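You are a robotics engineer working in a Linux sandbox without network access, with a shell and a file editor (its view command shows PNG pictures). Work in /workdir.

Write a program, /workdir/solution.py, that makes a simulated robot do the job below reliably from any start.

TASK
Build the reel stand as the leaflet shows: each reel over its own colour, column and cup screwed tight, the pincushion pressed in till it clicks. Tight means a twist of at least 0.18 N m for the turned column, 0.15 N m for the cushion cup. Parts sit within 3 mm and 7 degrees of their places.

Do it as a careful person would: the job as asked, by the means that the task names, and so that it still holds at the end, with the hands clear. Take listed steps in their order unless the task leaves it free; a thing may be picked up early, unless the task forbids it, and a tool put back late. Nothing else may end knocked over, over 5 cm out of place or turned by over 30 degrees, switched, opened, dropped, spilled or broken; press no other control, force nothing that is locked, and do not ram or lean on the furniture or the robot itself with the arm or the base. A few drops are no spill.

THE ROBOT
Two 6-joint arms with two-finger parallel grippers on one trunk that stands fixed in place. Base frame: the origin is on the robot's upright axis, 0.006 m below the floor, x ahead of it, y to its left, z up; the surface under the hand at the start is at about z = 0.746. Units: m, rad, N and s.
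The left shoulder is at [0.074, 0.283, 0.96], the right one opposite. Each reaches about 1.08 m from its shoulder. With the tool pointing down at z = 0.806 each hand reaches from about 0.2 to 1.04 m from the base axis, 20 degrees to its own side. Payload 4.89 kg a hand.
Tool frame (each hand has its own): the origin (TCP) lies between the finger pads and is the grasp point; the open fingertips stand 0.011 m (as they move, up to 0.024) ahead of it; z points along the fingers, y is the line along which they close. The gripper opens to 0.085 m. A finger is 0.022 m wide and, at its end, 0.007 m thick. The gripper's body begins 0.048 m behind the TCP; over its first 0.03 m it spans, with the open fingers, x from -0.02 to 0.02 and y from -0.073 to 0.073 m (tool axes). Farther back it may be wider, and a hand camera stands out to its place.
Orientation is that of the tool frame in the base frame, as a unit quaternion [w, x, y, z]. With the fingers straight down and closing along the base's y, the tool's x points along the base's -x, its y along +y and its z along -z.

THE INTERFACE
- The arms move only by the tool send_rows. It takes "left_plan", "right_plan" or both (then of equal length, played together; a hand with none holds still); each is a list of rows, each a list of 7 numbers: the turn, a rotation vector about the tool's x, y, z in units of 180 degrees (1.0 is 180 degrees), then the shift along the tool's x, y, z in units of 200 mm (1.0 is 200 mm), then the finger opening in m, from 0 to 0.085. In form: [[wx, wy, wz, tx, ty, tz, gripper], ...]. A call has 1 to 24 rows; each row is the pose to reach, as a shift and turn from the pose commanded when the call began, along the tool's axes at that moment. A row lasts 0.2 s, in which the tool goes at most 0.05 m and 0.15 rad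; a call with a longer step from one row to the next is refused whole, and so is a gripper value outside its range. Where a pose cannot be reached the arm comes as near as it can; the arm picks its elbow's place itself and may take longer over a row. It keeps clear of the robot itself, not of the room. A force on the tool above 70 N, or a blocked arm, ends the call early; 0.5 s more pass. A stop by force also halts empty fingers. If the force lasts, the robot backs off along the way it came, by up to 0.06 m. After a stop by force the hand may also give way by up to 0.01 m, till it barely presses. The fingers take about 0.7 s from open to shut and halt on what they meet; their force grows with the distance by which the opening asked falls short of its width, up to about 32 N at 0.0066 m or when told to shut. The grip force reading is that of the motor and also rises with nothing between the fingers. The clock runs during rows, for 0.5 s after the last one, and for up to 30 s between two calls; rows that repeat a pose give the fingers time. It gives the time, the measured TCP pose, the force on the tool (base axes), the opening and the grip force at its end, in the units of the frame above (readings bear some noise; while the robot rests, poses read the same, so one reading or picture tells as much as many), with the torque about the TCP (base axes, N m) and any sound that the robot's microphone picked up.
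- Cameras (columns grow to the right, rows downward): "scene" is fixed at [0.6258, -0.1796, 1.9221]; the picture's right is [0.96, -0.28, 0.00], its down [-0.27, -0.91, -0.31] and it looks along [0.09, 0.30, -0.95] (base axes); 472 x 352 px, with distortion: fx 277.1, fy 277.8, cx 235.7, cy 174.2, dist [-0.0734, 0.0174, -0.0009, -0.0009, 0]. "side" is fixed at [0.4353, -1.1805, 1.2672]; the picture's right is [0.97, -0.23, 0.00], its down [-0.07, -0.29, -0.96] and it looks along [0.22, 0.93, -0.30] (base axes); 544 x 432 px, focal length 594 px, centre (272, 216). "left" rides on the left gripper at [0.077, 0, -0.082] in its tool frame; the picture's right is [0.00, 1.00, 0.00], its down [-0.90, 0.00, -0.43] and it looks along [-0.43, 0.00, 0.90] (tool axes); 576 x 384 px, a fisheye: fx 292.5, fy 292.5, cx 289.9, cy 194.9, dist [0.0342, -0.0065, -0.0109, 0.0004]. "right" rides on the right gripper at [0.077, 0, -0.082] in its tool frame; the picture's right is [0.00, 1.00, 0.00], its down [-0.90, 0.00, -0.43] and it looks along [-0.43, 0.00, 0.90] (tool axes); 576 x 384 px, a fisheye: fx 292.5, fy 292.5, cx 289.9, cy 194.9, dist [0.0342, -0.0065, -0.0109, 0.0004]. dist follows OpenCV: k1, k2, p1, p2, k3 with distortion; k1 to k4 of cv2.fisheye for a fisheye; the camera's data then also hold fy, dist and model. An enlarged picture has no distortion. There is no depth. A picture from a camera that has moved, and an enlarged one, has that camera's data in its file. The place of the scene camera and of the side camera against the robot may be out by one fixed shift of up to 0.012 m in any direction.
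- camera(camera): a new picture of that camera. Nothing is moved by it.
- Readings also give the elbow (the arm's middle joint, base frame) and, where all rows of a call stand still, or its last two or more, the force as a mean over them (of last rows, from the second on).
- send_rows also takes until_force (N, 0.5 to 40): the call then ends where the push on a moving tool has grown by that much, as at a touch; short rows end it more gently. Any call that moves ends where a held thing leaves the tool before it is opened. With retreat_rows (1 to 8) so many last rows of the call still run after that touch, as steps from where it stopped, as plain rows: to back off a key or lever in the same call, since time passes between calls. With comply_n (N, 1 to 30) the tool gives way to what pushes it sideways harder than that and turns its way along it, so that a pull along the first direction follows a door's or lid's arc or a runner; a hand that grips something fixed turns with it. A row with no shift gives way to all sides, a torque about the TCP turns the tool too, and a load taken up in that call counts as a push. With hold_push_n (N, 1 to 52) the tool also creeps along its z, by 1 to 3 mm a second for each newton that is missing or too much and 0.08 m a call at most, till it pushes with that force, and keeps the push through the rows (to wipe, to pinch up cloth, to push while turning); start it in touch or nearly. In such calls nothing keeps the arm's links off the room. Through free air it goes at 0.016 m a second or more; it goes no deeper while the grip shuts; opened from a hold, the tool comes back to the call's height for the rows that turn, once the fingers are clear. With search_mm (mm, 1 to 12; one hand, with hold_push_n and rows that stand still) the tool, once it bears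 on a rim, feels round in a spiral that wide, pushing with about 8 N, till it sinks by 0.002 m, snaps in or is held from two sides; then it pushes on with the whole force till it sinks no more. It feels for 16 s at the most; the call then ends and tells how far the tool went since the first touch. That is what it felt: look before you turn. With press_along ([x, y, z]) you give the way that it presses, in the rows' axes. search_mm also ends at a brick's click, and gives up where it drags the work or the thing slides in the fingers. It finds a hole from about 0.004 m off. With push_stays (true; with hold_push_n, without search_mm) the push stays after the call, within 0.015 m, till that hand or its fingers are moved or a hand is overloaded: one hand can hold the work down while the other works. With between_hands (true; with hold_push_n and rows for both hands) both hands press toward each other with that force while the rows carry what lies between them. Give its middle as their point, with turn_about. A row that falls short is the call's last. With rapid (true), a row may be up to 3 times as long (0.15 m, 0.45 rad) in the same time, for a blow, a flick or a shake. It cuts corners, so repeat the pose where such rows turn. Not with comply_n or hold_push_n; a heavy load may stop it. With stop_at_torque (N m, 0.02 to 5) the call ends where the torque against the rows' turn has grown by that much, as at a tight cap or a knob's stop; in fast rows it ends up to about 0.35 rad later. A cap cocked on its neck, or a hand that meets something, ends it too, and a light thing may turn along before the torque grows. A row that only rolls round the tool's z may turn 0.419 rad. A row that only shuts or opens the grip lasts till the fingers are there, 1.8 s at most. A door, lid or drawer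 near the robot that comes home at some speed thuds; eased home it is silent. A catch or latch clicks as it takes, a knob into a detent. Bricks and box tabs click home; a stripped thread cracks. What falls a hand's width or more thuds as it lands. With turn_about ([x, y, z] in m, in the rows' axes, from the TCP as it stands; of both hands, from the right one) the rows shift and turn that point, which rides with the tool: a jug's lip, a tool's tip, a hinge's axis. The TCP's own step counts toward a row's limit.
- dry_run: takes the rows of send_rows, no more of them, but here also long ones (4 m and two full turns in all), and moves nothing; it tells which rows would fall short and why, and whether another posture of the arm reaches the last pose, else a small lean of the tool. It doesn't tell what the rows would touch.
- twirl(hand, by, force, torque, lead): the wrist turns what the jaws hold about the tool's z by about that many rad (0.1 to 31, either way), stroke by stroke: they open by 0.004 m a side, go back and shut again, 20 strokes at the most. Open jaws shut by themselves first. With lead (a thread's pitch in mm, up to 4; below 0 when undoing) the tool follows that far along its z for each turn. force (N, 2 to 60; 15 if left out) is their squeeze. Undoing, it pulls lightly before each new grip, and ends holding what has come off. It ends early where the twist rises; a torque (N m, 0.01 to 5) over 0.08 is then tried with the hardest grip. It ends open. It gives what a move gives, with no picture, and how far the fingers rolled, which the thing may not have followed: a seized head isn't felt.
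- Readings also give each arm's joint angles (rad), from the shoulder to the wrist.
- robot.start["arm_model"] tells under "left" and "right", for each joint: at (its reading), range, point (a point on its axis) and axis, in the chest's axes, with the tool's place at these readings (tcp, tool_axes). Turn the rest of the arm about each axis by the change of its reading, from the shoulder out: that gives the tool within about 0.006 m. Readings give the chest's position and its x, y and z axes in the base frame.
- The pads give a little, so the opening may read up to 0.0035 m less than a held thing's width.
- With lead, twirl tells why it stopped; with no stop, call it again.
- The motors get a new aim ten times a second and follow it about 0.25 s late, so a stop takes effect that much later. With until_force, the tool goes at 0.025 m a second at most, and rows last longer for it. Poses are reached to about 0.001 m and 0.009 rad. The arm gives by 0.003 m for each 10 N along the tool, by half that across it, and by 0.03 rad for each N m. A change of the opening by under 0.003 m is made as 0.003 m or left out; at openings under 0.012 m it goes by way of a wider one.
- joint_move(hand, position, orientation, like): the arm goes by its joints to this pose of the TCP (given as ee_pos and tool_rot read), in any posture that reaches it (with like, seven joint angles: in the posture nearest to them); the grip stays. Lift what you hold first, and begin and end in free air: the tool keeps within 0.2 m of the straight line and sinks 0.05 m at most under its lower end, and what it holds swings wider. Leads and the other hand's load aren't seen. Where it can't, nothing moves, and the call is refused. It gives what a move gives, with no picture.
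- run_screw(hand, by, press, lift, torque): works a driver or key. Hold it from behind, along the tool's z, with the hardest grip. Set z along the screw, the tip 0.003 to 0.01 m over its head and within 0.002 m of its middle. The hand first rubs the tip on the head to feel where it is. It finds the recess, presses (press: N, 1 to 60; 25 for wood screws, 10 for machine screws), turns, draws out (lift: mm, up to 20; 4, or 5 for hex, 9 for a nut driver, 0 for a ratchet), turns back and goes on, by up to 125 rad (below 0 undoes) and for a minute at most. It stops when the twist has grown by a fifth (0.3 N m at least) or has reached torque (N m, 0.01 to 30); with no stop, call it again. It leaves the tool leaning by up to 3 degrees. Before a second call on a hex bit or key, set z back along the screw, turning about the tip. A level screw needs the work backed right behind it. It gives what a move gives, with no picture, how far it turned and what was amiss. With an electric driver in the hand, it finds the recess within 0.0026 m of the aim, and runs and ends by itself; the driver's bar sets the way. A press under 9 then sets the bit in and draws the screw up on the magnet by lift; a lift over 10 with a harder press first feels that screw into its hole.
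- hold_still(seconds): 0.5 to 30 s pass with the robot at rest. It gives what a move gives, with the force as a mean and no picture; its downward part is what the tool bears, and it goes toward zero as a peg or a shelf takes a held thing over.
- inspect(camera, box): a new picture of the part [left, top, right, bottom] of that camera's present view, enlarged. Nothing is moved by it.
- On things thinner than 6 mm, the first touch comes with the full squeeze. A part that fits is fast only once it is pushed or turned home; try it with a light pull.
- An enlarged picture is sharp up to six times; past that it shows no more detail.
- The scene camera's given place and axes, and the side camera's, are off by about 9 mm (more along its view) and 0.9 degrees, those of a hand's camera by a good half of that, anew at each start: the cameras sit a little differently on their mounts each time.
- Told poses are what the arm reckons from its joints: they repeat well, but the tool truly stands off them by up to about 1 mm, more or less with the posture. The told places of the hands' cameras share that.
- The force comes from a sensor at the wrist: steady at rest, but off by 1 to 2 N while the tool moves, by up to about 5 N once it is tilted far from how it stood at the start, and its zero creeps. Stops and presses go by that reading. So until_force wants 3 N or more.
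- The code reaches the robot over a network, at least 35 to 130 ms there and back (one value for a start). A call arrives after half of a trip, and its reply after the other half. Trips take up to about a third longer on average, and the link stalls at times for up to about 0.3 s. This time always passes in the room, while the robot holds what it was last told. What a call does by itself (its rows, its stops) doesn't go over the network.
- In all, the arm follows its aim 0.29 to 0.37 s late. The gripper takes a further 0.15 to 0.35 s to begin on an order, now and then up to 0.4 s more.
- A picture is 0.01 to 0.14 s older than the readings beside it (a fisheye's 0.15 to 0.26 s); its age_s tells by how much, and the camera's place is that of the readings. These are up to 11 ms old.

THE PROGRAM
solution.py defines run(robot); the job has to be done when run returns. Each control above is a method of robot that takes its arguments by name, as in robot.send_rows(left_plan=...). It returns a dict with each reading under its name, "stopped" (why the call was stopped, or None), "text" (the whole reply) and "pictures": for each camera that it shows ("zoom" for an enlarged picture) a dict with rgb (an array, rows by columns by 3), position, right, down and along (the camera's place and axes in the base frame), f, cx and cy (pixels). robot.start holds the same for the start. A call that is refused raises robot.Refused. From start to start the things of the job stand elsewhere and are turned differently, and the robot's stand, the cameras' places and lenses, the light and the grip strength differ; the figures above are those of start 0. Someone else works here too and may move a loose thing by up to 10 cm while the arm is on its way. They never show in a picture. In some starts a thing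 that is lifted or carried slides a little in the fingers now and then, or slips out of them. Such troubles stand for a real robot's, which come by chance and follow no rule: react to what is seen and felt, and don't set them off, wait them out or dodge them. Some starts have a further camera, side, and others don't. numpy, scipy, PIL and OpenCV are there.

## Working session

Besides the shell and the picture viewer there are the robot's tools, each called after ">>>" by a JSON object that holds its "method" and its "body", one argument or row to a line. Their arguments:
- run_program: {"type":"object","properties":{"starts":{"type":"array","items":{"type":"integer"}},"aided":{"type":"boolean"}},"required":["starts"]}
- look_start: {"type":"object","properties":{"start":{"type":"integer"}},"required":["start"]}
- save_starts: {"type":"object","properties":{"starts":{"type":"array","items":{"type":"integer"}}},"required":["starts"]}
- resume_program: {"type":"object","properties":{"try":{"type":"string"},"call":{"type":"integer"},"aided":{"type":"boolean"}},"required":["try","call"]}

Start 0 reads:
clock: 0.0
left_ee_pos: [0.563, 0.3364, 1.0795]
left_tool_rot: [0.0, 0.0, 1.0, 0.0]
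left_wrist_force: [0.0, 0.0, 0.0]
left_ft_torque: [0.0, 0.0, 0.0]
left_opening: 0.0852
left_gripper_force: 0.0
left_joint angles: [-0.101, 0.012, 0.0, 1.721, 1.733, 1.571, -0.101]
left_elbow: [0.0661, 0.4141, 1.3851]
right_ee_pos: [0.6357, -0.2153, 1.0037]
right_tool_rot: [0.0, 0.0, 1.0, 0.0]
right_wrist_force: [0.0, 0.0, 0.0]
right_ft_torque: [0.0, 0.0, 0.0]
right_opening: 0.0852
right_gripper_force: 0.0
right_joint angles: [0.12, 0.295, 0.0, 1.59, 1.885, 1.571, 0.12]
right_elbow: [0.1809, -0.3981, 1.3671]
chest position: [-0.0001, -0.0001, 0.96]
chest axes: [[1.0, -0.0001, 0.0], [0.0001, 1.0, 0.0], [0.0, 0.0, 1.0]]
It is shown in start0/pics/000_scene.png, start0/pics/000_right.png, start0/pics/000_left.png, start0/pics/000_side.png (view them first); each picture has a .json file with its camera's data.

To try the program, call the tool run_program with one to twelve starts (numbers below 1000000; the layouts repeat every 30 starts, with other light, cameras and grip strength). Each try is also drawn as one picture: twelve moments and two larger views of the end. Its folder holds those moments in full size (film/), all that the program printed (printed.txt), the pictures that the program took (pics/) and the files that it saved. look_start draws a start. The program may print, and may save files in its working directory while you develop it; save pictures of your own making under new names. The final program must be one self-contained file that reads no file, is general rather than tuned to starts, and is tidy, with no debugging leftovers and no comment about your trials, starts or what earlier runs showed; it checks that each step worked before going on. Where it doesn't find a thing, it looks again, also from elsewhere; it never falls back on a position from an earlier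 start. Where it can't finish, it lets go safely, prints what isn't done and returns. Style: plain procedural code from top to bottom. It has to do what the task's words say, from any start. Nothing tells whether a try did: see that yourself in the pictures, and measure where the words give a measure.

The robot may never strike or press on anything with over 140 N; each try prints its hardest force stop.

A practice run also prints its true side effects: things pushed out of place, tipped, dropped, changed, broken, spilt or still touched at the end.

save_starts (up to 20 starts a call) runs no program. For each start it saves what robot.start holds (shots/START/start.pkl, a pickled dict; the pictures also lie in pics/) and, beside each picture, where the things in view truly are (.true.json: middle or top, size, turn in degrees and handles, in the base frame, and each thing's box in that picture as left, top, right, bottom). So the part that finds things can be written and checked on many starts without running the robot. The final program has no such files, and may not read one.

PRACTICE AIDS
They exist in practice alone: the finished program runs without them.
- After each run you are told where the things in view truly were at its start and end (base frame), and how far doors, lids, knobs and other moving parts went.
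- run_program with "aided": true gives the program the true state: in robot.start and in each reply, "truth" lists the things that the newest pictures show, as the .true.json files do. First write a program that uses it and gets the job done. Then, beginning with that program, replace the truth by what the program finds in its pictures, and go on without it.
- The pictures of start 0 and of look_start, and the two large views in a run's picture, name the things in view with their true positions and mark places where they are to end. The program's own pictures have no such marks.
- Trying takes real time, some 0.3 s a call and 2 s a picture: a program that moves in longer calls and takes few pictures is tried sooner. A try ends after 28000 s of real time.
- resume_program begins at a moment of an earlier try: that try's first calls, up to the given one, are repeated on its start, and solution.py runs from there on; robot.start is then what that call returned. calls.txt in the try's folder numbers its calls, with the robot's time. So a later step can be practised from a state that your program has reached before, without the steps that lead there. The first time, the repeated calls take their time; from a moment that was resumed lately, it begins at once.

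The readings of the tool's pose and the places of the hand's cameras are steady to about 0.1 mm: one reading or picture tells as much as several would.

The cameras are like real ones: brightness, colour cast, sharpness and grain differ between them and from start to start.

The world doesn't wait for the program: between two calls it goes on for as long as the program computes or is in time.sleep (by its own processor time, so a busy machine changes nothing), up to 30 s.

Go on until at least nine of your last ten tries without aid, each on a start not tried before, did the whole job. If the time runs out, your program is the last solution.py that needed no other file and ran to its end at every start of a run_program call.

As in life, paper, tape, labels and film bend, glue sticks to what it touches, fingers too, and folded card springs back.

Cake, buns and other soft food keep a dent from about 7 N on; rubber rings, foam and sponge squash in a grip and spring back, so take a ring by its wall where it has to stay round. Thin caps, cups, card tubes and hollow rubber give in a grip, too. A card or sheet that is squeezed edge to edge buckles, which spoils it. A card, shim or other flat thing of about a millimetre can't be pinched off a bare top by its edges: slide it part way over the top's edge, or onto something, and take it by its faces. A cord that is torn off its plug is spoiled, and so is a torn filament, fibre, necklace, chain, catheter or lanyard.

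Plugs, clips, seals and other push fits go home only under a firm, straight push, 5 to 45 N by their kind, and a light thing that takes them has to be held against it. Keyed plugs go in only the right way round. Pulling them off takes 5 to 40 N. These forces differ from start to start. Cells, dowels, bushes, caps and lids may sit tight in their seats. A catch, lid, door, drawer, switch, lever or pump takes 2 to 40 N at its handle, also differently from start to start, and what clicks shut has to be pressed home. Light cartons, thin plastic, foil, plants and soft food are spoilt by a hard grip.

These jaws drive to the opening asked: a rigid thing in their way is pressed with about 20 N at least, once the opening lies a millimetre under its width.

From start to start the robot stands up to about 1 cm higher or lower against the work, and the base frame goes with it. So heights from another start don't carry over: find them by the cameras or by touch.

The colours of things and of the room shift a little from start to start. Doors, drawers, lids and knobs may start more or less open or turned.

```bash
cd /workdir; ls -laR . | head -50; cat start0/pics/*.json; nproc; python3 -c "import cv2,scipy,numpy,sys;print(cv2.__version__,scipy.__version__,numpy.__version__,sys.version)"
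```

```text
.:
total 16
drwxr-xr-x  4 agent agent 4096 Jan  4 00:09 .
drwxr-xr-x 22 root  root  4096 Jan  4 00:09 ..
drwxr-xr-x  2 agent agent 4096 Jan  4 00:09 pics
drwxr-xr-x  3 agent agent 4096 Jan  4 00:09 start0

./pics:
total 8
drwxr-xr-x 2 agent agent 4096 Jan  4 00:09 .
drwxr-xr-x 4 agent agent 4096 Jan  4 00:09 ..

./start0:
total 12
drwxr-xr-x 3 agent agent 4096 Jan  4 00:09 .
drwxr-xr-x 4 agent agent 4096 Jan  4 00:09 ..
drwxr-xr-x 2 agent agent 4096 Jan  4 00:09 pics

./start0/pics:
total 1348
drwxr-xr-x 2 agent agent   4096 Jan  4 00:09 .
drwxr-xr-x 3 agent agent   4096 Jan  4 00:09 ..
-rw-r--r-- 1 agent agent    273 Jan  1  1970 000_left.json
-rw-r--r-- 1 agent agent 341257 Jan  1  1970 000_left.png
-rw-r--r-- 1 agent agent    267 Jan  1  1970 000_right.json
-rw-r--r-- 1 agent agent 337871 Jan  1  1970 000_right.png
-rw-r--r-- 1 agent agent    279 Jan  1  1970 000_scene.json
-rw-r--r-- 1 agent agent 295956 Jan  1  1970 000_scene.png
-rw-r--r-- 1 agent agent    196 Jan  1  1970 000_side.json
-rw-r--r-- 1 agent agent 369640 Jan  1  1970 000_side.png
{"position": [0.4881, 0.3365, 1.161], "right": [0.0003, 1.0, -0.0002], "down": [0.9025, -0.0002, 0.4308], "along": [0.4308, -0.0003, -0.9025], "f": 292.5, "cx": 289.9, "cy": 194.9, "fy": 292.5, "dist": [0.0342, -0.0065, -0.0109, 0.0004], "model": "fisheye", "age_s": 0.192}{"position": [0.5591, -0.2144, 1.0846], "right": [-0.0001, 1.0, 0.0001], "down": [0.9025, 0.0, 0.4308], "along": [0.4308, 0.0, -0.9025], "f": 292.5, "cx": 289.9, "cy": 194.9, "fy": 292.5, "dist": [0.0342, -0.0065, -0.0109, 0.0004], "model": "fisheye", "age_s": 0.237}{"position": [0.6258, -0.1796, 1.9221], "right": [0.9595, -0.2817, 0.0], "down": [-0.2674, -0.9108, -0.3147], "along": [0.0887, 0.3019, -0.9492], "f": 277.1, "cx": 235.7, "cy": 174.2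, "fy": 277.8, "dist": [-0.0734, 0.0174, -0.0009, -0.0009, 0], "model": "radial", "age_s": 0.028}{"position": [0.4353, -1.1805, 1.2672], "right": [0.9731, -0.2303, 0.0], "down": [-0.068, -0.2875, -0.9554], "along": [0.22, 0.9297, -0.2954], "f": 593.5, "cx": 272.0, "cy": 216.0, "age_s": 0.038}2
4.12.0 1.16.1 2.3.5 3.13.15 (main, Aug  5 2026, 12:25:43) [GCC 15.3.0]
```

View /workdir/start0/pics/000_scene.png

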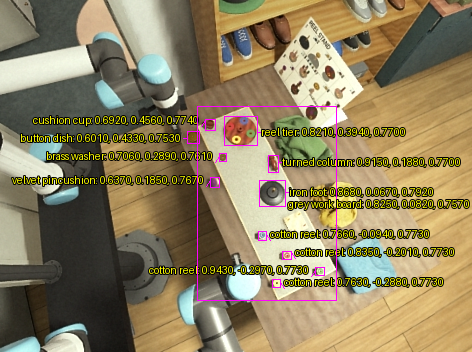

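View /workdir/start0/pics/000_right.png

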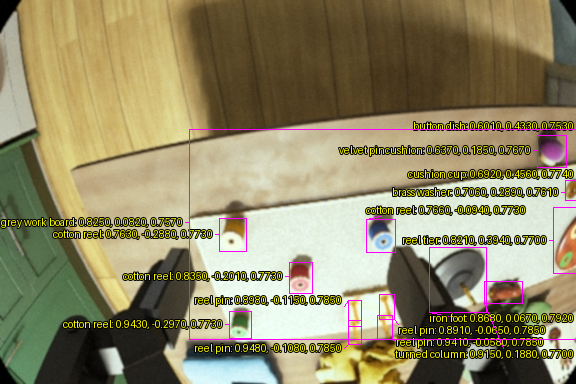

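View /workdir/start0/pics/000_left.png

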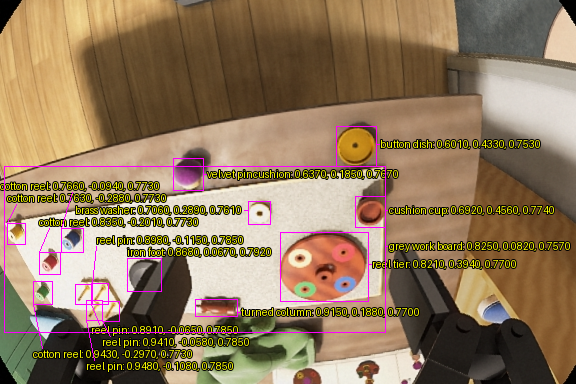

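View /workdir/start0/pics/000_side.png

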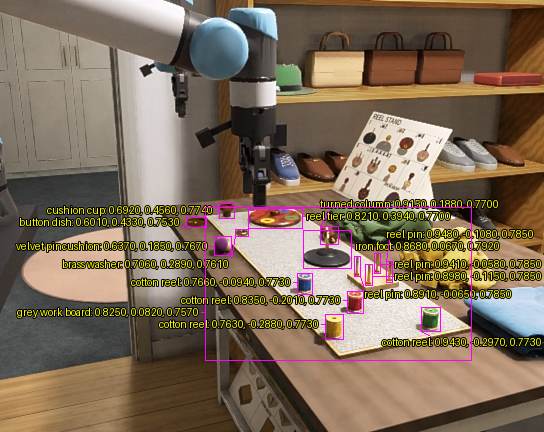

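>>> {"method": "save_starts", "body": {
  "starts": [0,1,2,3,4,5,6,7,8,9,10,11,12,13,14,15]
}}

```text
shots/0: start.pkl, pics/000_scene.true.json, pics/000_right.true.json, pics/000_left.true.json, pics/000_side.true.json
shots/1: start.pkl, pics/000_scene.true.json, pics/000_right.true.json, pics/000_left.true.json, pics/000_side.true.json
shots/2: start.pkl, pics/000_scene.true.json, pics/000_right.true.json, pics/000_left.true.json, pics/000_side.true.json
shots/3: start.pkl, pics/000_scene.true.json, pics/000_right.true.json, pics/000_left.true.json, pics/000_side.true.json
shots/4: start.pkl, pics/000_scene.true.json, pics/000_right.true.json, pics/000_left.true.json, pics/000_side.true.json
shots/5: start.pkl, pics/000_scene.true.json, pics/000_right.true.json, pics/000_left.true.json, pics/000_side.true.json
shots/6: start.pkl, pics/000_scene.true.json, pics/000_right.true.json, pics/000_left.true.json, pics/000_side.true.json
shots/7: start.pkl, pics/000_scene.true.json, pics/000_right.true.json, pics/000_left.true.json, pics/000_side.true.json
shots/8: start.pkl, pics/000_scene.true.json, pics/000_right.true.json, pics/000_left.true.json, pics/000_side.true.json
shots/9: start.pkl, pics/000_scene.true.json, pics/000_right.true.json, pics/000_left.true.json, pics/000_side.true.json
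shots/10: start.pkl, pics/000_scene.true.json, pics/000_right.true.json, pics/000_left.true.json, pics/000_side.true.json
shots/11: start.pkl, pics/000_scene.true.json, pics/000_right.true.json, pics/000_left.true.json, pics/000_side.true.json
shots/12: start.pkl, pics/000_scene.true.json, pics/000_right.true.json, pics/000_left.true.json, pics/000_side.true.json
shots/13: start.pkl, pics/000_scene.true.json, pics/000_right.true.json, pics/000_left.true.json, pics/000_side.true.json
shots/14: start.pkl, pics/000_scene.true.json, pics/000_right.true.json, pics/000_left.true.json, pics/000_side.true.json
shots/15: start.pkl, pics/000_scene.true.json, pics/000_right.true.json, pics/000_left.true.json, pics/000_side.true.json
```

```bash
cd /workdir; ls -R shots | head -40; cat shots/0/pics/*scene*.true.json
```

```text
shots:
0
1
10
11
12
13
14
15
2
3
4
5
6
7
8
9

shots/0:
pics
start.pkl

shots/0/pics:
000_left.json
000_left.png
000_left.true.json
000_right.json
000_right.png
000_right.true.json
000_scene.json
000_scene.png
000_scene.true.json
000_side.json
000_side.png
000_side.true.json

shots/1:
pics
start.pkl

{"time_s": 0.0, "things": [{"name": "iron foot", "centre": [0.868, 0.067, 0.792], "size": [0.112, 0.112, 0.071], "yaw": 41.0, "tilt": 0, "foot_top_z": [0.756, 0.827], "box": [259, 180, 285, 206]}, {"name": "brass washer", "centre": [0.706, 0.289, 0.761], "size": [0.034, 0.034, 0.009], "yaw": 89.0, "tilt": 0, "foot_top_z": [0.756, 0.765], "box": [219, 153, 226, 161]}, {"name": "reel tier", "centre": [0.821, 0.394, 0.77], "size": [0.151, 0.151, 0.028], "yaw": -82.0, "tilt": 0, "foot_top_z": [0.756, 0.784], "box": [224, 116, 257, 145]}, {"name": "button dish", "centre": [0.601, 0.433, 0.753], "size": [0.056, 0.056, 0.013], "yaw": 66.0, "tilt": 0, "foot_top_z": [0.746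, 0.759], "box": [187, 131, 199, 143]}, {"name": "reel pin", "centre": [0.891, -0.065, 0.785], "size": [0.013, 0.013, 0.054], "yaw": -82.0, "tilt": 0, "foot_top_z": [0.758, 0.812]}, {"name": "cotton reel", "centre": [0.835, -0.201, 0.773], "size": [0.03, 0.03, 0.034], "yaw": 166.0, "tilt": 0, "foot_top_z": [0.756, 0.79], "box": [282, 251, 291, 259]}, {"name": "reel pin", "centre": [0.941, -0.058, 0.785], "size": [0.013, 0.013, 0.054], "yaw": -82.0, "tilt": 0, "foot_top_z": [0.758, 0.812]}, {"name": "cotton reel", "centre": [0.763, -0.288, 0.773], "size": [0.03, 0.03, 0.034], "yaw": 144.0, "tilt": 0, "foot_top_z": [0.756, 0.79], "box": [272, 279, 280, 287]}, {"name": "reel pin", "centre": [0.898, -0.115, 0.785], "size": [0.013, 0.013, 0.054], "yaw": -82.0, "tilt": 0, "foot_top_z": [0.758, 0.812]}, {"name": "cotton reel", "centre": [0.943, -0.297, 0.773], "size": [0.03, 0.03, 0.034], "yaw": -80.0, "tilt": 0, "foot_top_z": [0.756, 0.79], "box": [315, 267, 324, 275]}, {"name": "reel pin", "centre": [0.948, -0.108, 0.785], "size": [0.013, 0.013, 0.054], "yaw": -82.0, "tilt": 0, "foot_top_z": [0.758, 0.812]}, {"name": "cotton reel", "centre": [0.766, -0.094, 0.773], "size": [0.03, 0.03, 0.034], "yaw": 138.0, "tilt": 0, "foot_top_z": [0.756, 0.79], "box": [258, 231, 266, 240]}, {"name": "turned column", "centre": [0.915, 0.188, 0.77], "size": [0.028, 0.028, 0.08], "yaw": -91.0, "tilt": 91, "foot_top_z": [0.755, 0.784], "box": [268, 155, 278, 172]}, {"name": "cushion cup", "centre": [0.692, 0.456, 0.774], "size": [0.042, 0.042, 0.036], "yaw": 24.0, "tilt": 0, "foot_top_z": [0.756, 0.792], "box": [205, 119, 215, 130]}, {"name": "velvet pincushion", "centre": [0.637, 0.185, 0.767], "size": [0.046, 0.044, 0.036], "yaw": -36.0, "tilt": 69, "foot_top_z": [0.734, 0.8], "box": [210, 177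, 219, 187]}, {"name": "grey work board", "centre": [0.825, 0.082, 0.757], "size": [0.84, 0.27, 0.022], "yaw": -82.0, "tilt": 0, "foot_top_z": [0.746, 0.768], "box": [197, 106, 336, 300]}]}
```

```bash
cd /workdir; cat > show.py <<'E'
import pickle,json,glob,numpy as np
from PIL import Image
s=pickle.load(open('shots/0/start.pkl','rb'))
for k,v in s.items():
    if k=='pictures':
        for c,p in v.items(): print(c,{a:(b if a!='rgb' else b.shape) for a,b in p.items()})
    else: print(k,':',v)
for i in range(16):
    print('---',i)
    t=json.load(open(f'shots/{i}/pics/000_scene.true.json'))
    s=pickle.load(open(f'shots/{i}/start.pkl','rb'))
    print(s['left_ee_pos'],s['right_ee_pos'],s['left_tool_rot'],list(s['pictures']))
    if i<6:
      for o in sorted(t['things'],key=lambda o:o['name']): print('  ',o['name'],o['centre'],o['size'],o['yaw'],o['tilt'],o['foot_top_z'])
for c in ['scene','left','right','side']:
    ims=[Image.open(f'shots/{i}/pics/000_{c}.png') for i in range(12)]
    w,h=ims[0].size
    M=Image.new('RGB',(w*4,h*3))
    for i,m in enumerate(ims): M.paste(m,(i%4*w,i//4*h))
    M.save(f'pics/m_{c}.png')
E
python3 show.py
```

```text
stopped : None
text : clock: 0.0
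left_ee_pos: [0.563, 0.3364, 1.0795]
left_tool_rot: [0.0, 0.0, 1.0, 0.0]
left_wrist_force: [0.0, 0.0, 0.0]
left_ft_torque: [0.0, 0.0, 0.0]
left_opening: 0.0852
left_gripper_force: 0.0
left_joint angles: [-0.101, 0.012, 0.0, 1.721, 1.733, 1.571, -0.101]
left_elbow: [0.0661, 0.4141, 1.3851]
right_ee_pos: [0.6357, -0.2153, 1.0037]
right_tool_rot: [0.0, 0.0, 1.0, 0.0]
right_wrist_force: [0.0, 0.0, 0.0]
right_ft_torque: [0.0, 0.0, 0.0]
right_opening: 0.0852
right_gripper_force: 0.0
right_joint angles: [0.12, 0.295, 0.0, 1.59, 1.885, 1.571, 0.12]
right_elbow: [0.1809, -0.3981, 1.3671]
chest position: [-0.0001, -0.0001, 0.96]
chest axes: [[1.0, -0.0001, 0.0], [0.0001, 1.0, 0.0], [0.0, 0.0, 1.0]]
clock : 0.0
left_ee_pos : [0.563, 0.3364, 1.0795]
left_tool_rot : [0.0, 0.0, 1.0, 0.0]
left_wrist_force : [0.0, 0.0, 0.0]
left_ft_torque : [0.0, 0.0, 0.0]
left_opening : 0.0852
left_gripper_force : 0.0
left_joint angles : [-0.101, 0.012, 0.0, 1.721, 1.733, 1.571, -0.101]
left_elbow : [0.0661, 0.4141, 1.3851]
right_ee_pos : [0.6357, -0.2153, 1.0037]
right_tool_rot : [0.0, 0.0, 1.0, 0.0]
right_wrist_force : [0.0, 0.0, 0.0]
right_ft_torque : [0.0, 0.0, 0.0]
right_opening : 0.0852
right_gripper_force : 0.0
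right_joint angles : [0.12, 0.295, 0.0, 1.59, 1.885, 1.571, 0.12]
right_elbow : [0.1809, -0.3981, 1.3671]
chest position : [-0.0001, -0.0001, 0.96]
chest axes : [[1.0, -0.0001, 0.0], [0.0001, 1.0, 0.0], [0.0, 0.0, 1.0]]
scene {'position': array([ 0.6258, -0.1796,  1.9221]), 'right': array([ 0.9595, -0.2817,  0.    ]), 'down': array([-0.2674, -0.9108, -0.3147]), 'along': array([ 0.0887,  0.3019, -0.9492]), 'f': 277.1, 'cx': 235.7, 'cy': 174.2, 'fy': 277.8, 'dist': array([-0.0734,  0.0174, -0.0009, -0.0009,  0.    ]), 'model': 'radial', 'age_s': 0.028, 'rgb': (352, 472, 3)}
right {'position': array([ 0.5591, -0.2144,  1.0846]), 'right': array([-1.e-04,  1.e+00,  1.e-04]), 'down': array([0.9025, 0.    , 0.4308]), 'along': array([ 0.4308,  0.    , -0.9025]), 'f': 292.5, 'cx': 289.9, 'cy': 194.9, 'fy': 292.5, 'dist': array([ 0.0342, -0.0065, -0.0109,  0.0004]), 'model': 'fisheye', 'age_s': 0.237, 'rgb': (384, 576, 3)}
left {'position': array([0.4881, 0.3365, 1.161 ]), 'right': array([ 3.e-04,  1.e+00, -2.e-04]), 'down': array([ 9.025e-01, -2.000e-04,  4.308e-01]), 'along': array([ 4.308e-01, -3.000e-04, -9.025e-01]), 'f': 292.5, 'cx': 289.9, 'cy': 194.9, 'fy': 292.5, 'dist': array([ 0.0342, -0.0065, -0.0109,  0.0004]), 'model': 'fisheye', 'age_s': 0.192, 'rgb': (384, 576, 3)}
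side {'position': array([ 0.4353, -1.1805,  1.2672]), 'right': array([ 0.9731, -0.2303,  0.    ]), 'down': array([-0.068 , -0.2875, -0.9554]), 'along': array([ 0.22  ,  0.9297, -0.2954]), 'f': 593.5, 'cx': 272.0, 'cy': 216.0, 'age_s': 0.038, 'rgb': (432, 544, 3)}
arm_model : {'left': {'at': [-0.10175, 0.01239, 0.0, 1.72142, 1.73346, 1.57045, -0.10175], 'range': [[-2.96706, 2.96706], [-1.65806, 1.95477], [0.0, 0.0], [0.03491, 2.86234], [-1.15192, 4.76475], [-2.96706, 2.96706], [-3.05433, 3.05433]], 'point': [[0.06, 0.42, 0.0], [0.074, 0.2827, 0.0], [0.074, 0.2827, 0.0], [0.0659, 0.4136, 0.425], [0.4507, 0.4529, 0.3614], [0.4636, 0.3265, 0.3614], [0.5631, 0.3366, 0.2614]], 'axis': [[0.0, 0.0, -1.0], [-0.1016, 0.9948, 0.0], [0.0, 0.0, 0.0], [-0.1016, 0.9948, 0.0], [0.1016, -0.9948, 0.0], [0.9948, 0.1016, -0.0002], [0.0002, 0.0004, 1.0]], 'slides': [False, False, False, False, False, False, False], 'tcp': [0.5631, 0.3366, 0.1193], 'tool_axes': [[-1.0, 0.0, 0.0002], [0.0, 1.0, -0.0004], [-0.0002, -0.0004, -1.0]]}, 'right': {'at': [0.12078, 0.29409, 0.0, 1.59017, 1.88443, 1.57097, 0.12095], 'range': [[-2.96706, 2.96706], [-1.65806, 1.95477], [0.0, 0.0], [0.03491, 2.86234], [-1.15192, 4.76475], [-2.96706, 2.96706], [-3.05433, 3.05433]], 'point': [[0.06, -0.42, 0.0], [0.0434, -0.283, 0.0], [0.0434, -0.283, 0.0], [0.1815, -0.3982, 0.4067], [0.5517, -0.3533, 0.2858], [0.5364, -0.2272, 0.2858], [0.6356, -0.2152, 0.1858]], 'axis': [[0.0, 0.0, 1.0], [-0.1205, 0.9927, 0.0], [0.0, 0.0, 0.0], [-0.1205, 0.9927, 0.0], [0.1205, -0.9927, 0.0], [-0.9927, -0.1205, 0.0], [0.0, -0.0001, -1.0]], 'slides': [False, False, False, False, False, False, False], 'tcp': [0.6356, -0.2152, 0.0438], 'tool_axes': [[-1.0, 0.0002, 0.0], [0.0002, 1.0, -0.0001], [0.0, -0.0001, -1.0]]}}
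--- 0
[0.563, 0.3364, 1.0795] [0.6357, -0.2153, 1.0037] [0.0, 0.0, 1.0, 0.0] ['scene', 'right', 'left', 'side']
   brass washer [0.706, 0.289, 0.761] [0.034, 0.034, 0.009] 89.0 0 [0.756, 0.765]
   button dish [0.601, 0.433, 0.753] [0.056, 0.056, 0.013] 66.0 0 [0.746, 0.759]
   cotton reel [0.835, -0.201, 0.773] [0.03, 0.03, 0.034] 166.0 0 [0.756, 0.79]
   cotton reel [0.763, -0.288, 0.773] [0.03, 0.03, 0.034] 144.0 0 [0.756, 0.79]
   cotton reel [0.943, -0.297, 0.773] [0.03, 0.03, 0.034] -80.0 0 [0.756, 0.79]
   cotton reel [0.766, -0.094, 0.773] [0.03, 0.03, 0.034] 138.0 0 [0.756, 0.79]
   cushion cup [0.692, 0.456, 0.774] [0.042, 0.042, 0.036] 24.0 0 [0.756, 0.792]
   grey work board [0.825, 0.082, 0.757] [0.84, 0.27, 0.022] -82.0 0 [0.746, 0.768]
   iron foot [0.868, 0.067, 0.792] [0.112, 0.112, 0.071] 41.0 0 [0.756, 0.827]
   reel pin [0.891, -0.065, 0.785] [0.013, 0.013, 0.054] -82.0 0 [0.758, 0.812]
   reel pin [0.941, -0.058, 0.785] [0.013, 0.013, 0.054] -82.0 0 [0.758, 0.812]
   reel pin [0.898, -0.115, 0.785] [0.013, 0.013, 0.054] -82.0 0 [0.758, 0.812]
   reel pin [0.948, -0.108, 0.785] [0.013, 0.013, 0.054] -82.0 0 [0.758, 0.812]
   reel tier [0.821, 0.394, 0.77] [0.151, 0.151, 0.028] -82.0 0 [0.756, 0.784]
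   turned column [0.915, 0.188, 0.77] [0.028, 0.028, 0.08] -91.0 91 [0.755, 0.784]
   velvet pincushion [0.637, 0.185, 0.767] [0.046, 0.044, 0.036] -36.0 69 [0.734, 0.8]
--- 1
[0.581, 0.2385, 1.0962] [0.5922, -0.255, 0.9993] [0.0, 0.0, 1.0, 0.0] ['scene', 'right', 'left', 'side']
   brass washer [0.796, 0.165, 0.757] [0.034, 0.034, 0.009] 133.0 0 [0.753, 0.762]
   button dish [0.6, 0.26, 0.749] [0.056, 0.056, 0.013] 100.0 0 [0.743, 0.756]
   cotton reel [0.878, -0.246, 0.77] [0.03, 0.03, 0.034] -126.0 0 [0.753, 0.787]
   cotton reel [0.759, -0.244, 0.77] [0.03, 0.03, 0.034] -168.0 0 [0.753, 0.787]
   cotton reel [0.632, -0.217, 0.77] [0.03, 0.03, 0.034] -31.0 0 [0.753, 0.787]
   cotton reel [0.649, -0.446, 0.758] [0.03, 0.03, 0.034] -10.0 90 [0.738, 0.778]
   cushion cup [0.629, 0.34, 0.761] [0.042, 0.042, 0.036] 12.0 0 [0.743, 0.779]
   grey work board [0.772, 0.006, 0.754] [0.84, 0.27, 0.022] -91.0 0 [0.743, 0.765]
   iron foot [0.752, -0.014, 0.789] [0.112, 0.112, 0.071] -96.0 0 [0.753, 0.824]
   reel pin [0.813, -0.15, 0.782] [0.013, 0.013, 0.054] -91.0 0 [0.754, 0.809]
   reel pin [0.863, -0.151, 0.782] [0.013, 0.013, 0.054] -91.0 0 [0.754, 0.809]
   reel pin [0.811, -0.2, 0.782] [0.013, 0.013, 0.054] -91.0 0 [0.754, 0.809]
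   reel pin [0.861, -0.201, 0.782] [0.013, 0.013, 0.054] -91.0 0 [0.754, 0.809]
   reel tier [0.725, 0.455, 0.764] [0.151, 0.151, 0.028] 90.0 6 [0.742, 0.786]
   turned column [0.879, -0.085, 0.766] [0.028, 0.028, 0.08] -102.0 91 [0.752, 0.781]
   velvet pincushion [0.598, -0.057, 0.764] [0.046, 0.044, 0.036] 99.0 69 [0.728, 0.799]
--- 2
[0.6407, 0.4285, 1.0514] [0.5359, -0.1642, 1.0585] [0.0, 0.0, 1.0, 0.0] ['scene', 'right', 'left', 'side']
   brass washer [0.755, 0.224, 0.762] [0.034, 0.034, 0.009] -115.0 0 [0.758, 0.767]
   button dish [0.604, 0.365, 0.764] [0.056, 0.056, 0.013] -131.0 0 [0.758, 0.771]
   cotton reel [0.763, -0.217, 0.775] [0.03, 0.03, 0.034] -97.0 0 [0.758, 0.792]
   cotton reel [0.932, -0.136, 0.765] [0.03, 0.03, 0.034] 83.0 83 [0.742, 0.787]
   cotton reel [0.728, -0.164, 0.775] [0.03, 0.03, 0.034] -32.0 0 [0.758, 0.792]
   cotton reel [0.846, -0.044, 0.775] [0.03, 0.03, 0.034] 94.0 0 [0.758, 0.792]
   cushion cup [0.559, 0.48, 0.766] [0.042, 0.042, 0.036] 173.0 0 [0.748, 0.784]
   grey work board [0.751, 0.064, 0.759] [0.84, 0.27, 0.022] -87.0 0 [0.748, 0.77]
   iron foot [0.616, 0.08, 0.794] [0.112, 0.112, 0.071] -133.0 0 [0.758, 0.829]
   reel pin [0.805, -0.088, 0.787] [0.013, 0.013, 0.054] -87.0 0 [0.759, 0.814]
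   reel pin [0.855, -0.085, 0.787] [0.013, 0.013, 0.054] -87.0 0 [0.759, 0.814]
   reel pin [0.808, -0.138, 0.787] [0.013, 0.013, 0.054] -87.0 0 [0.759, 0.814]
   reel pin [0.858, -0.135, 0.787] [0.013, 0.013, 0.054] -87.0 0 [0.759, 0.814]
   reel tier [0.704, 0.511, 0.769] [0.151, 0.151, 0.028] 103.0 6 [0.746, 0.792]
   turned column [0.586, 0.27, 0.766] [0.028, 0.028, 0.08] -124.0 102 [0.74, 0.792]
   velvet pincushion [0.711, -0.428, 0.766] [0.046, 0.044, 0.036] 149.0 180 [0.748, 0.783]
--- 3
[0.5509, 0.1033, 1.0025] [0.4622, -0.3959, 1.0404] [0.0, 0.0, 1.0, 0.0] ['scene', 'right', 'left', 'side']
   brass washer [0.666, 0.011, 0.762] [0.034, 0.034, 0.009] 86.0 0 [0.758, 0.767]
   button dish [0.899, 0.033, 0.764] [0.056, 0.056, 0.013] 87.0 0 [0.758, 0.771]
   cotton reel [0.751, -0.575, 0.775] [0.03, 0.03, 0.034] -1.0 0 [0.758, 0.792]
   cotton reel [0.884, -0.267, 0.775] [0.03, 0.03, 0.034] 57.0 0 [0.758, 0.792]
   cotton reel [0.665, -0.587, 0.775] [0.03, 0.03, 0.034] 102.0 0 [0.758, 0.792]
   cotton reel [0.726, -0.382, 0.775] [0.03, 0.03, 0.034] -71.0 0 [0.758, 0.792]
   cushion cup [0.637, 0.125, 0.766] [0.042, 0.042, 0.036] -23.0 0 [0.748, 0.784]
   grey work board [0.765, -0.191, 0.759] [0.84, 0.27, 0.022] -99.0 0 [0.748, 0.77]
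   iron foot [0.63, -0.119, 0.793] [0.112, 0.112, 0.071] 169.0 10 [0.748, 0.837]
   reel pin [0.784, -0.351, 0.787] [0.013, 0.013, 0.054] -99.0 0 [0.759, 0.814]
   reel pin [0.834, -0.359, 0.787] [0.013, 0.013, 0.054] -99.0 0 [0.759, 0.814]
   reel pin [0.776, -0.401, 0.787] [0.013, 0.013, 0.054] -99.0 0 [0.759, 0.814]
   reel pin [0.826, -0.409, 0.787] [0.013, 0.013, 0.054] -99.0 0 [0.759, 0.814]
   reel tier [0.889, 0.18, 0.772] [0.151, 0.151, 0.028] 63.0 0 [0.758, 0.786]
   turned column [0.899, -0.157, 0.771] [0.028, 0.028, 0.08] -173.0 90 [0.757, 0.785]
   velvet pincushion [0.659, -0.3, 0.776] [0.046, 0.044, 0.036] -27.0 0 [0.758, 0.793]
--- 4
[0.617, 0.5221, 0.9998] [0.4417, -0.4806, 1.0281] [0.0, 0.0, 1.0, 0.0] ['scene', 'right', 'left', 'side']
   brass washer [0.681, 0.423, 0.761] [0.034, 0.034, 0.009] 59.0 0 [0.756, 0.765]
   button dish [0.576, 0.632, 0.763] [0.056, 0.056, 0.013] -179.0 0 [0.756, 0.769]
   cotton reel [0.761, -0.1, 0.773] [0.03, 0.03, 0.034] -151.0 0 [0.756, 0.79]
   cotton reel [0.771, 0.123, 0.773] [0.03, 0.03, 0.034] 5.0 0 [0.756, 0.79]
   cotton reel [0.886, 0.161, 0.773] [0.03, 0.03, 0.034] -163.0 0 [0.756, 0.79]
   cotton reel [0.915, -0.18, 0.761] [0.03, 0.03, 0.034] 11.0 90 [0.74, 0.782]
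   cushion cup [0.581, 0.456, 0.764] [0.042, 0.042, 0.036] -27.0 0 [0.746, 0.782]
   grey work board [0.796, 0.256, 0.757] [0.84, 0.27, 0.022] -78.0 0 [0.746, 0.768]
   iron foot [0.721, 0.278, 0.792] [0.112, 0.112, 0.071] -49.0 0 [0.756, 0.827]
   reel pin [0.874, 0.114, 0.785] [0.013, 0.013, 0.054] -78.0 0 [0.758, 0.812]
   reel pin [0.923, 0.125, 0.785] [0.013, 0.013, 0.054] -78.0 0 [0.758, 0.812]
   reel pin [0.885, 0.066, 0.785] [0.013, 0.013, 0.054] -78.0 0 [0.758, 0.812]
   reel pin [0.933, 0.076, 0.785] [0.013, 0.013, 0.054] -78.0 0 [0.758, 0.812]
   reel tier [0.791, 0.527, 0.77] [0.151, 0.151, 0.028] -89.0 0 [0.756, 0.784]
   turned column [0.881, 0.344, 0.77] [0.028, 0.028, 0.08] -128.0 91 [0.755, 0.784]
   velvet pincushion [0.892, -0.089, 0.774] [0.046, 0.044, 0.036] 15.0 0 [0.756, 0.792]
--- 5
[0.6138, 0.1726, 1.0472] [0.6718, -0.3512, 1.0077] [0.0, 0.001, 1.0, 0.0] ['scene', 'right', 'left', 'side']
   brass washer [0.834, 0.151, 0.757] [0.034, 0.034, 0.009] -54.0 0 [0.753, 0.762]
   button dish [0.749, 0.387, 0.759] [0.056, 0.056, 0.013] -61.0 0 [0.753, 0.766]
   cotton reel [0.749, -0.388, 0.77] [0.03, 0.03, 0.034] -40.0 0 [0.753, 0.787]
   cotton reel [0.643, -0.339, 0.77] [0.03, 0.03, 0.034] 5.0 0 [0.753, 0.787]
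   cotton reel [0.593, -0.394, 0.757] [0.03, 0.03, 0.034] 81.0 90 [0.737, 0.778]
   cotton reel [0.946, -0.276, 0.76] [0.03, 0.03, 0.034] 100.0 81 [0.738, 0.783]
   cushion cup [0.674, 0.314, 0.761] [0.042, 0.042, 0.036] -47.0 0 [0.743, 0.779]
   grey work board [0.807, -0.032, 0.754] [0.84, 0.27, 0.022] -98.0 0 [0.743, 0.765]
   iron foot [0.703, -0.084, 0.788] [0.112, 0.112, 0.071] 70.0 0 [0.753, 0.824]
   reel pin [0.831, -0.192, 0.781] [0.013, 0.013, 0.054] -98.0 0 [0.754, 0.809]
   reel pin [0.88, -0.198, 0.781] [0.013, 0.013, 0.054] -98.0 0 [0.754, 0.809]
   reel pin [0.824, -0.241, 0.781] [0.013, 0.013, 0.054] -98.0 0 [0.754, 0.809]
   reel pin [0.874, -0.248, 0.781] [0.013, 0.013, 0.054] -98.0 0 [0.754, 0.809]
   reel tier [0.887, 0.27, 0.767] [0.151, 0.151, 0.028] -98.0 0 [0.753, 0.781]
   turned column [0.942, -0.181, 0.756] [0.028, 0.028, 0.08] -16.0 91 [0.737, 0.776]
   velvet pincushion [0.8, -0.316, 0.77] [0.046, 0.044, 0.036] 35.0 0 [0.753, 0.788]
--- 6
[0.4054, 0.5034, 1.1015] [0.5593, 0.0345, 1.0766] [0.0, -0.002, 1.0, -0.003] ['scene', 'right', 'left', 'side']
--- 7
[0.5511, 0.1015, 1.0145] [0.4928, -0.2661, 1.0877] [0.0, 0.0, 1.0, 0.0] ['scene', 'right', 'left', 'side']
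--- 8
[0.6129, 0.2942, 1.0618] [0.602, -0.2434, 1.0551] [0.001, 0.0, 1.0, 0.0] ['scene', 'right', 'left', 'side']
--- 9
[0.5446, 0.5376, 1.0021] [0.5505, -0.1055, 1.0071] [0.0, 0.0, 1.0, 0.0] ['scene', 'right', 'left', 'side']
--- 10
[0.5971, 0.3266, 0.9909] [0.6268, -0.2159, 1.0381] [-0.001, 0.0, 1.0, -0.001] ['scene', 'right', 'left', 'side']
--- 11
[0.5907, 0.4888, 1.0004] [0.5544, -0.0828, 1.0403] [-0.001, 0.0, 1.0, 0.0] ['scene', 'right', 'left', 'side']
--- 12
[0.5368, 0.1627, 1.0731] [0.4851, -0.2809, 1.0982] [0.0, -0.001, 1.0, 0.0] ['scene', 'right', 'left', 'side']
--- 13
[0.5986, 0.3051, 1.0582] [0.517, -0.2158, 1.0721] [0.0, 0.0, 1.0, 0.0] ['scene', 'right', 'left', 'side']
--- 14
[0.6113, 0.5267, 1.0672] [0.4368, -0.5339, 1.0996] [0.0, 0.0, 1.0, 0.0] ['scene', 'right', 'left', 'side']
--- 15
[0.6216, 0.2433, 1.0032] [0.5118, -0.2289, 1.0641] [0.001, 0.0, 1.0, 0.0] ['scene', 'right', 'left', 'side']
```

View /workdir/pics/m_scene.png

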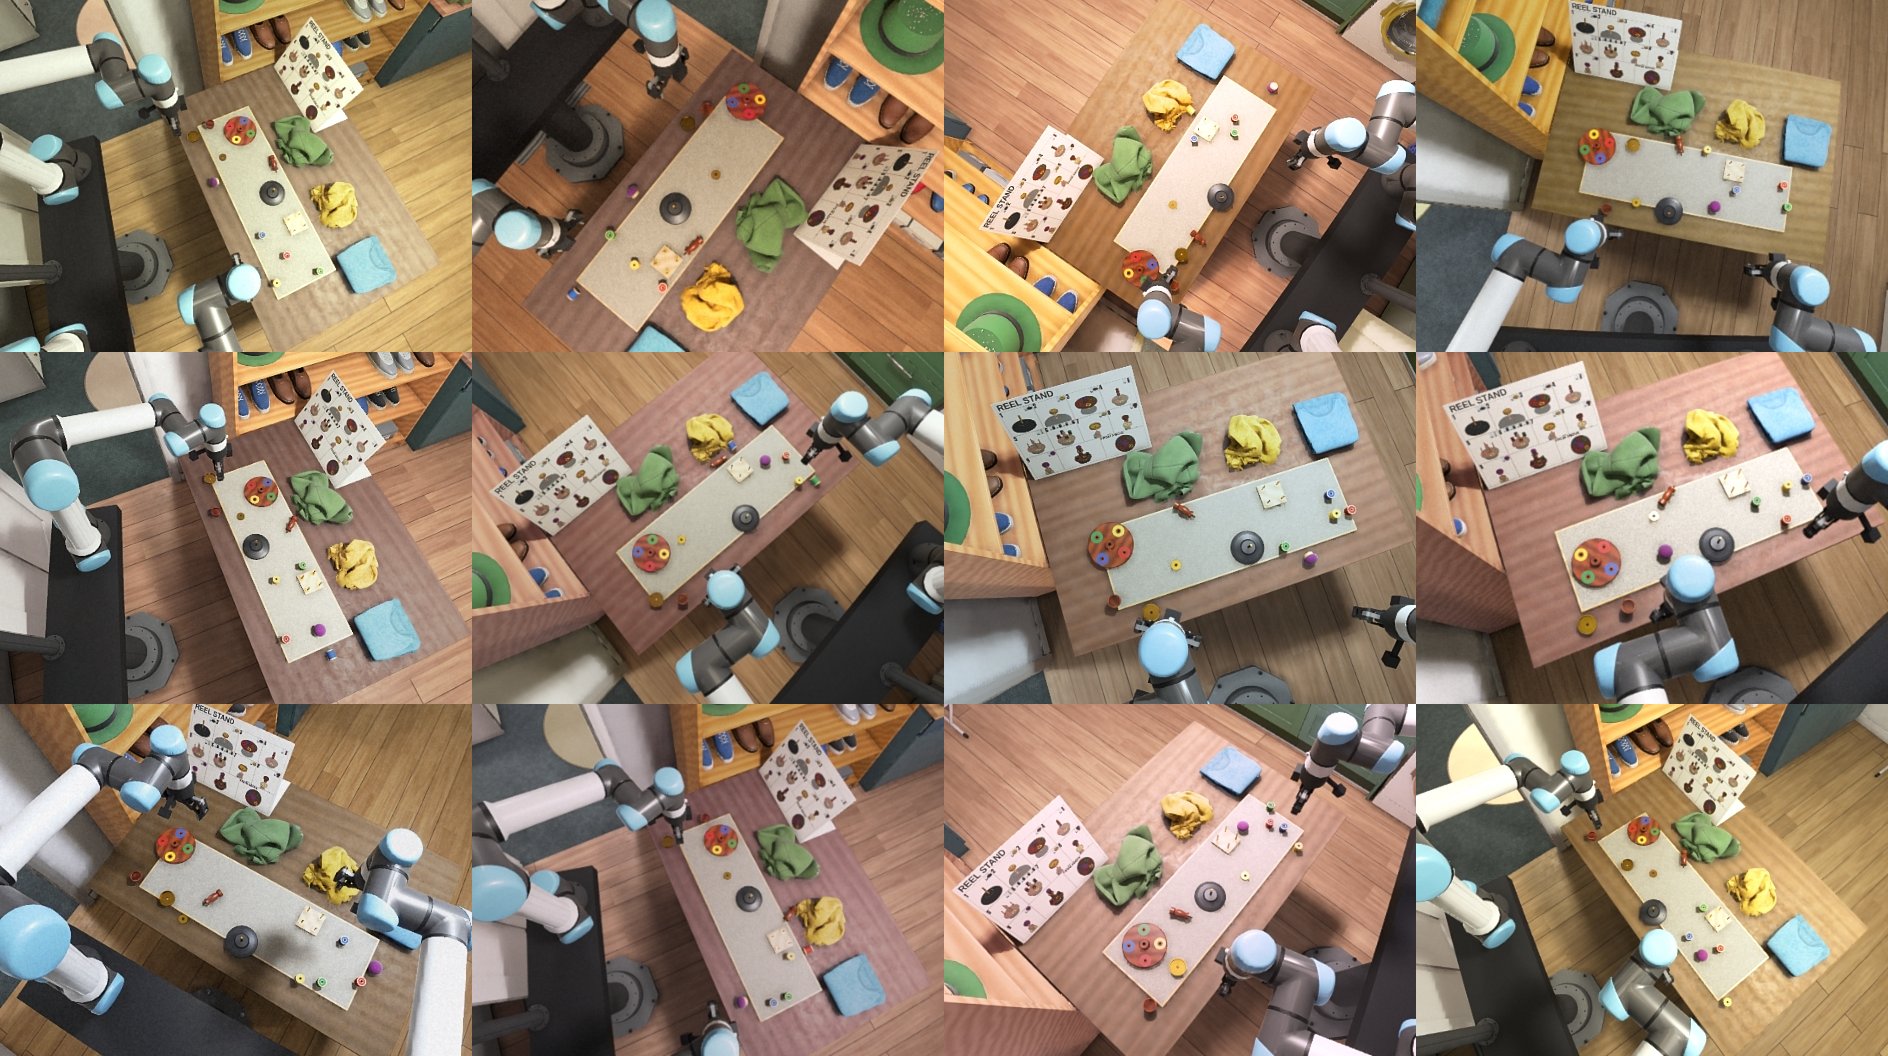

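>>> {"method": "save_starts", "body": {
  "starts": [16,17,18,19,20,21,22,23,24,25,26,27,28,29,30,31,32,33]
}}

```text
shots/16: start.pkl, pics/000_scene.true.json, pics/000_right.true.json, pics/000_left.true.json, pics/000_side.true.json
shots/17: start.pkl, pics/000_scene.true.json, pics/000_right.true.json, pics/000_left.true.json, pics/000_side.true.json
shots/18: start.pkl, pics/000_scene.true.json, pics/000_right.true.json, pics/000_left.true.json, pics/000_side.true.json
shots/19: start.pkl, pics/000_scene.true.json, pics/000_right.true.json, pics/000_left.true.json, pics/000_side.true.json
shots/20: start.pkl, pics/000_scene.true.json, pics/000_right.true.json, pics/000_left.true.json, pics/000_side.true.json
shots/21: start.pkl, pics/000_scene.true.json, pics/000_right.true.json, pics/000_left.true.json, pics/000_side.true.json
shots/22: start.pkl, pics/000_scene.true.json, pics/000_right.true.json, pics/000_left.true.json, pics/000_side.true.json
shots/23: start.pkl, pics/000_scene.true.json, pics/000_right.true.json, pics/000_left.true.json, pics/000_side.true.json
shots/24: start.pkl, pics/000_scene.true.json, pics/000_right.true.json, pics/000_left.true.json, pics/000_side.true.json
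shots/25: start.pkl, pics/000_scene.true.json, pics/000_right.true.json, pics/000_left.true.json, pics/000_side.true.json
shots/26: start.pkl, pics/000_scene.true.json, pics/000_right.true.json, pics/000_left.true.json, pics/000_side.true.json
shots/27: start.pkl, pics/000_scene.true.json, pics/000_right.true.json, pics/000_left.true.json, pics/000_side.true.json
shots/28: start.pkl, pics/000_scene.true.json, pics/000_right.true.json, pics/000_left.true.json, pics/000_side.true.json
shots/29: start.pkl, pics/000_scene.true.json, pics/000_right.true.json, pics/000_left.true.json, pics/000_side.true.json
shots/30: start.pkl, pics/000_scene.true.json, pics/000_right.true.json, pics/000_left.true.json, pics/000_side.true.json
shots/31: start.pkl, pics/000_scene.true.json, pics/000_right.true.json, pics/000_left.true.json, pics/000_side.true.json
shots/32: start.pkl, pics/000_scene.true.json, pics/000_right.true.json, pics/000_left.true.json, pics/000_side.true.json
shots/33: start.pkl, pics/000_scene.true.json, pics/000_right.true.json, pics/000_left.true.json, pics/000_side.true.json
```

```bash
cd /workdir; cat > show2.py <<'E'
import pickle,json,glob,numpy as np
names=['iron foot','brass washer','reel tier','button dish','turned column','cushion cup','velvet pincushion','cotton reel','reel pin','grey work board']
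T={}
for i in range(34):
    th=[]
    for f in glob.glob(f'shots/{i}/pics/*.true.json'):
        for o in json.load(open(f))['things']:
            if not any(o['name']==p['name'] and o['centre']==p['centre'] for p in th): th.append(o)
    T[i]=th
print(set(o['name'] for t in T.values() for o in t))
for i,th in T.items():
    b=[o for o in th if o['name']=='grey work board'][0]
    a=np.radians(b['yaw']+90);c,s=np.cos(a),np.sin(a)
    st=pickle.load(open(f'shots/{i}/start.pkl','rb'))
    line=f"{i:2d} n{len(th)} {'S' if 'side' in st['pictures'] else '-'} B{b['centre'][:2]} {b['yaw']+90:.0f} z{b['foot_top_z'][0]} |"
    for n in names[:8]:
        for o in th:
            if o['name']==n:
                d=np.array(o['centre'])-b['centre']
                line+=f" {n.split()[-1][:4]}({(c*d[0]+s*d[1])*100:.0f},{(-s*d[0]+c*d[1])*100:.0f}"+(f" T{o['tilt']}" if o['tilt'] else '')+")"
    print(line)
E
python3 show2.py
```

```text
{'button dish', 'turned column', 'cushion cup', 'cotton reel', 'grey work board', 'folded blue top', 'brass washer', 'velvet pincushion', 'iron foot', 'yellow long-sleeved top', 'reel tier', 'reel pin'}
 0 n16 S B[0.825, 0.082] 8 z0.746 | foot(4,-2) wash(-9,22) tier(4,31) dish(-17,38) colu(10,9 T91) cup(-8,39) pinc(-17,13 T69) reel(-3,-28) reel(-11,-36) reel(6,-39) reel(-8,-17)
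 1 n16 S B[0.772, 0.006] -1 z0.743 | foot(-2,-2) wash(2,16) tier(-5,45 T6) dish(-18,25) colu(11,-9 T91) cup(-15,33) pinc(-17,-7 T69) reel(11,-25) reel(-1,-25) reel(-14,-23) reel(-12,-45 T90)
 2 n16 S B[0.751, 0.064] 3 z0.748 | foot(-13,2) wash(1,16) tier(-2,45 T6) dish(-13,31) colu(-15,21 T102) cup(-17,43) pinc(-7,-49 T180) reel(-0,-28) reel(17,-21 T83) reel(-3,-23) reel(9,-11)
 3 n16 S B[0.765, -0.191] -9 z0.748 | foot(-14,5 T10) wash(-13,18) tier(6,39) dish(10,24) colu(13,5 T90) cup(-18,29) pinc(-9,-12) reel(5,-38) reel(13,-6) reel(-4,-41) reel(-1,-19)
 4 n16 S B[0.796, 0.256] 12 z0.746 | foot(-7,4) wash(-8,19) tier(5,27) dish(-14,41) colu(10,7 T91) cup(-17,24) pinc(2,-36) reel(-11,-34) reel(-5,-12) reel(7,-11) reel(3,-45 T90)
 5 n16 S B[0.807, -0.032] -8 z0.743 | foot(-10,-7) wash(0,18) tier(4,31) dish(-12,41) colu(15,-13 T91) cup(-18,32) pinc(3,-28) reel(-1,-36) reel(-12,-33) reel(-16,-39 T90) reel(17,-22 T81)Traceback (most recent call last):
  File "/workdir/show2.py", line 12, in <module>
    b=[o for o in th if o['name']=='grey work board'][0]
      ~~~~~~~~~~~~~~~~~~~~~~~~~~~~~~~~~~~~~~~~~~~~~~~^^^
IndexError: list index out of range
```

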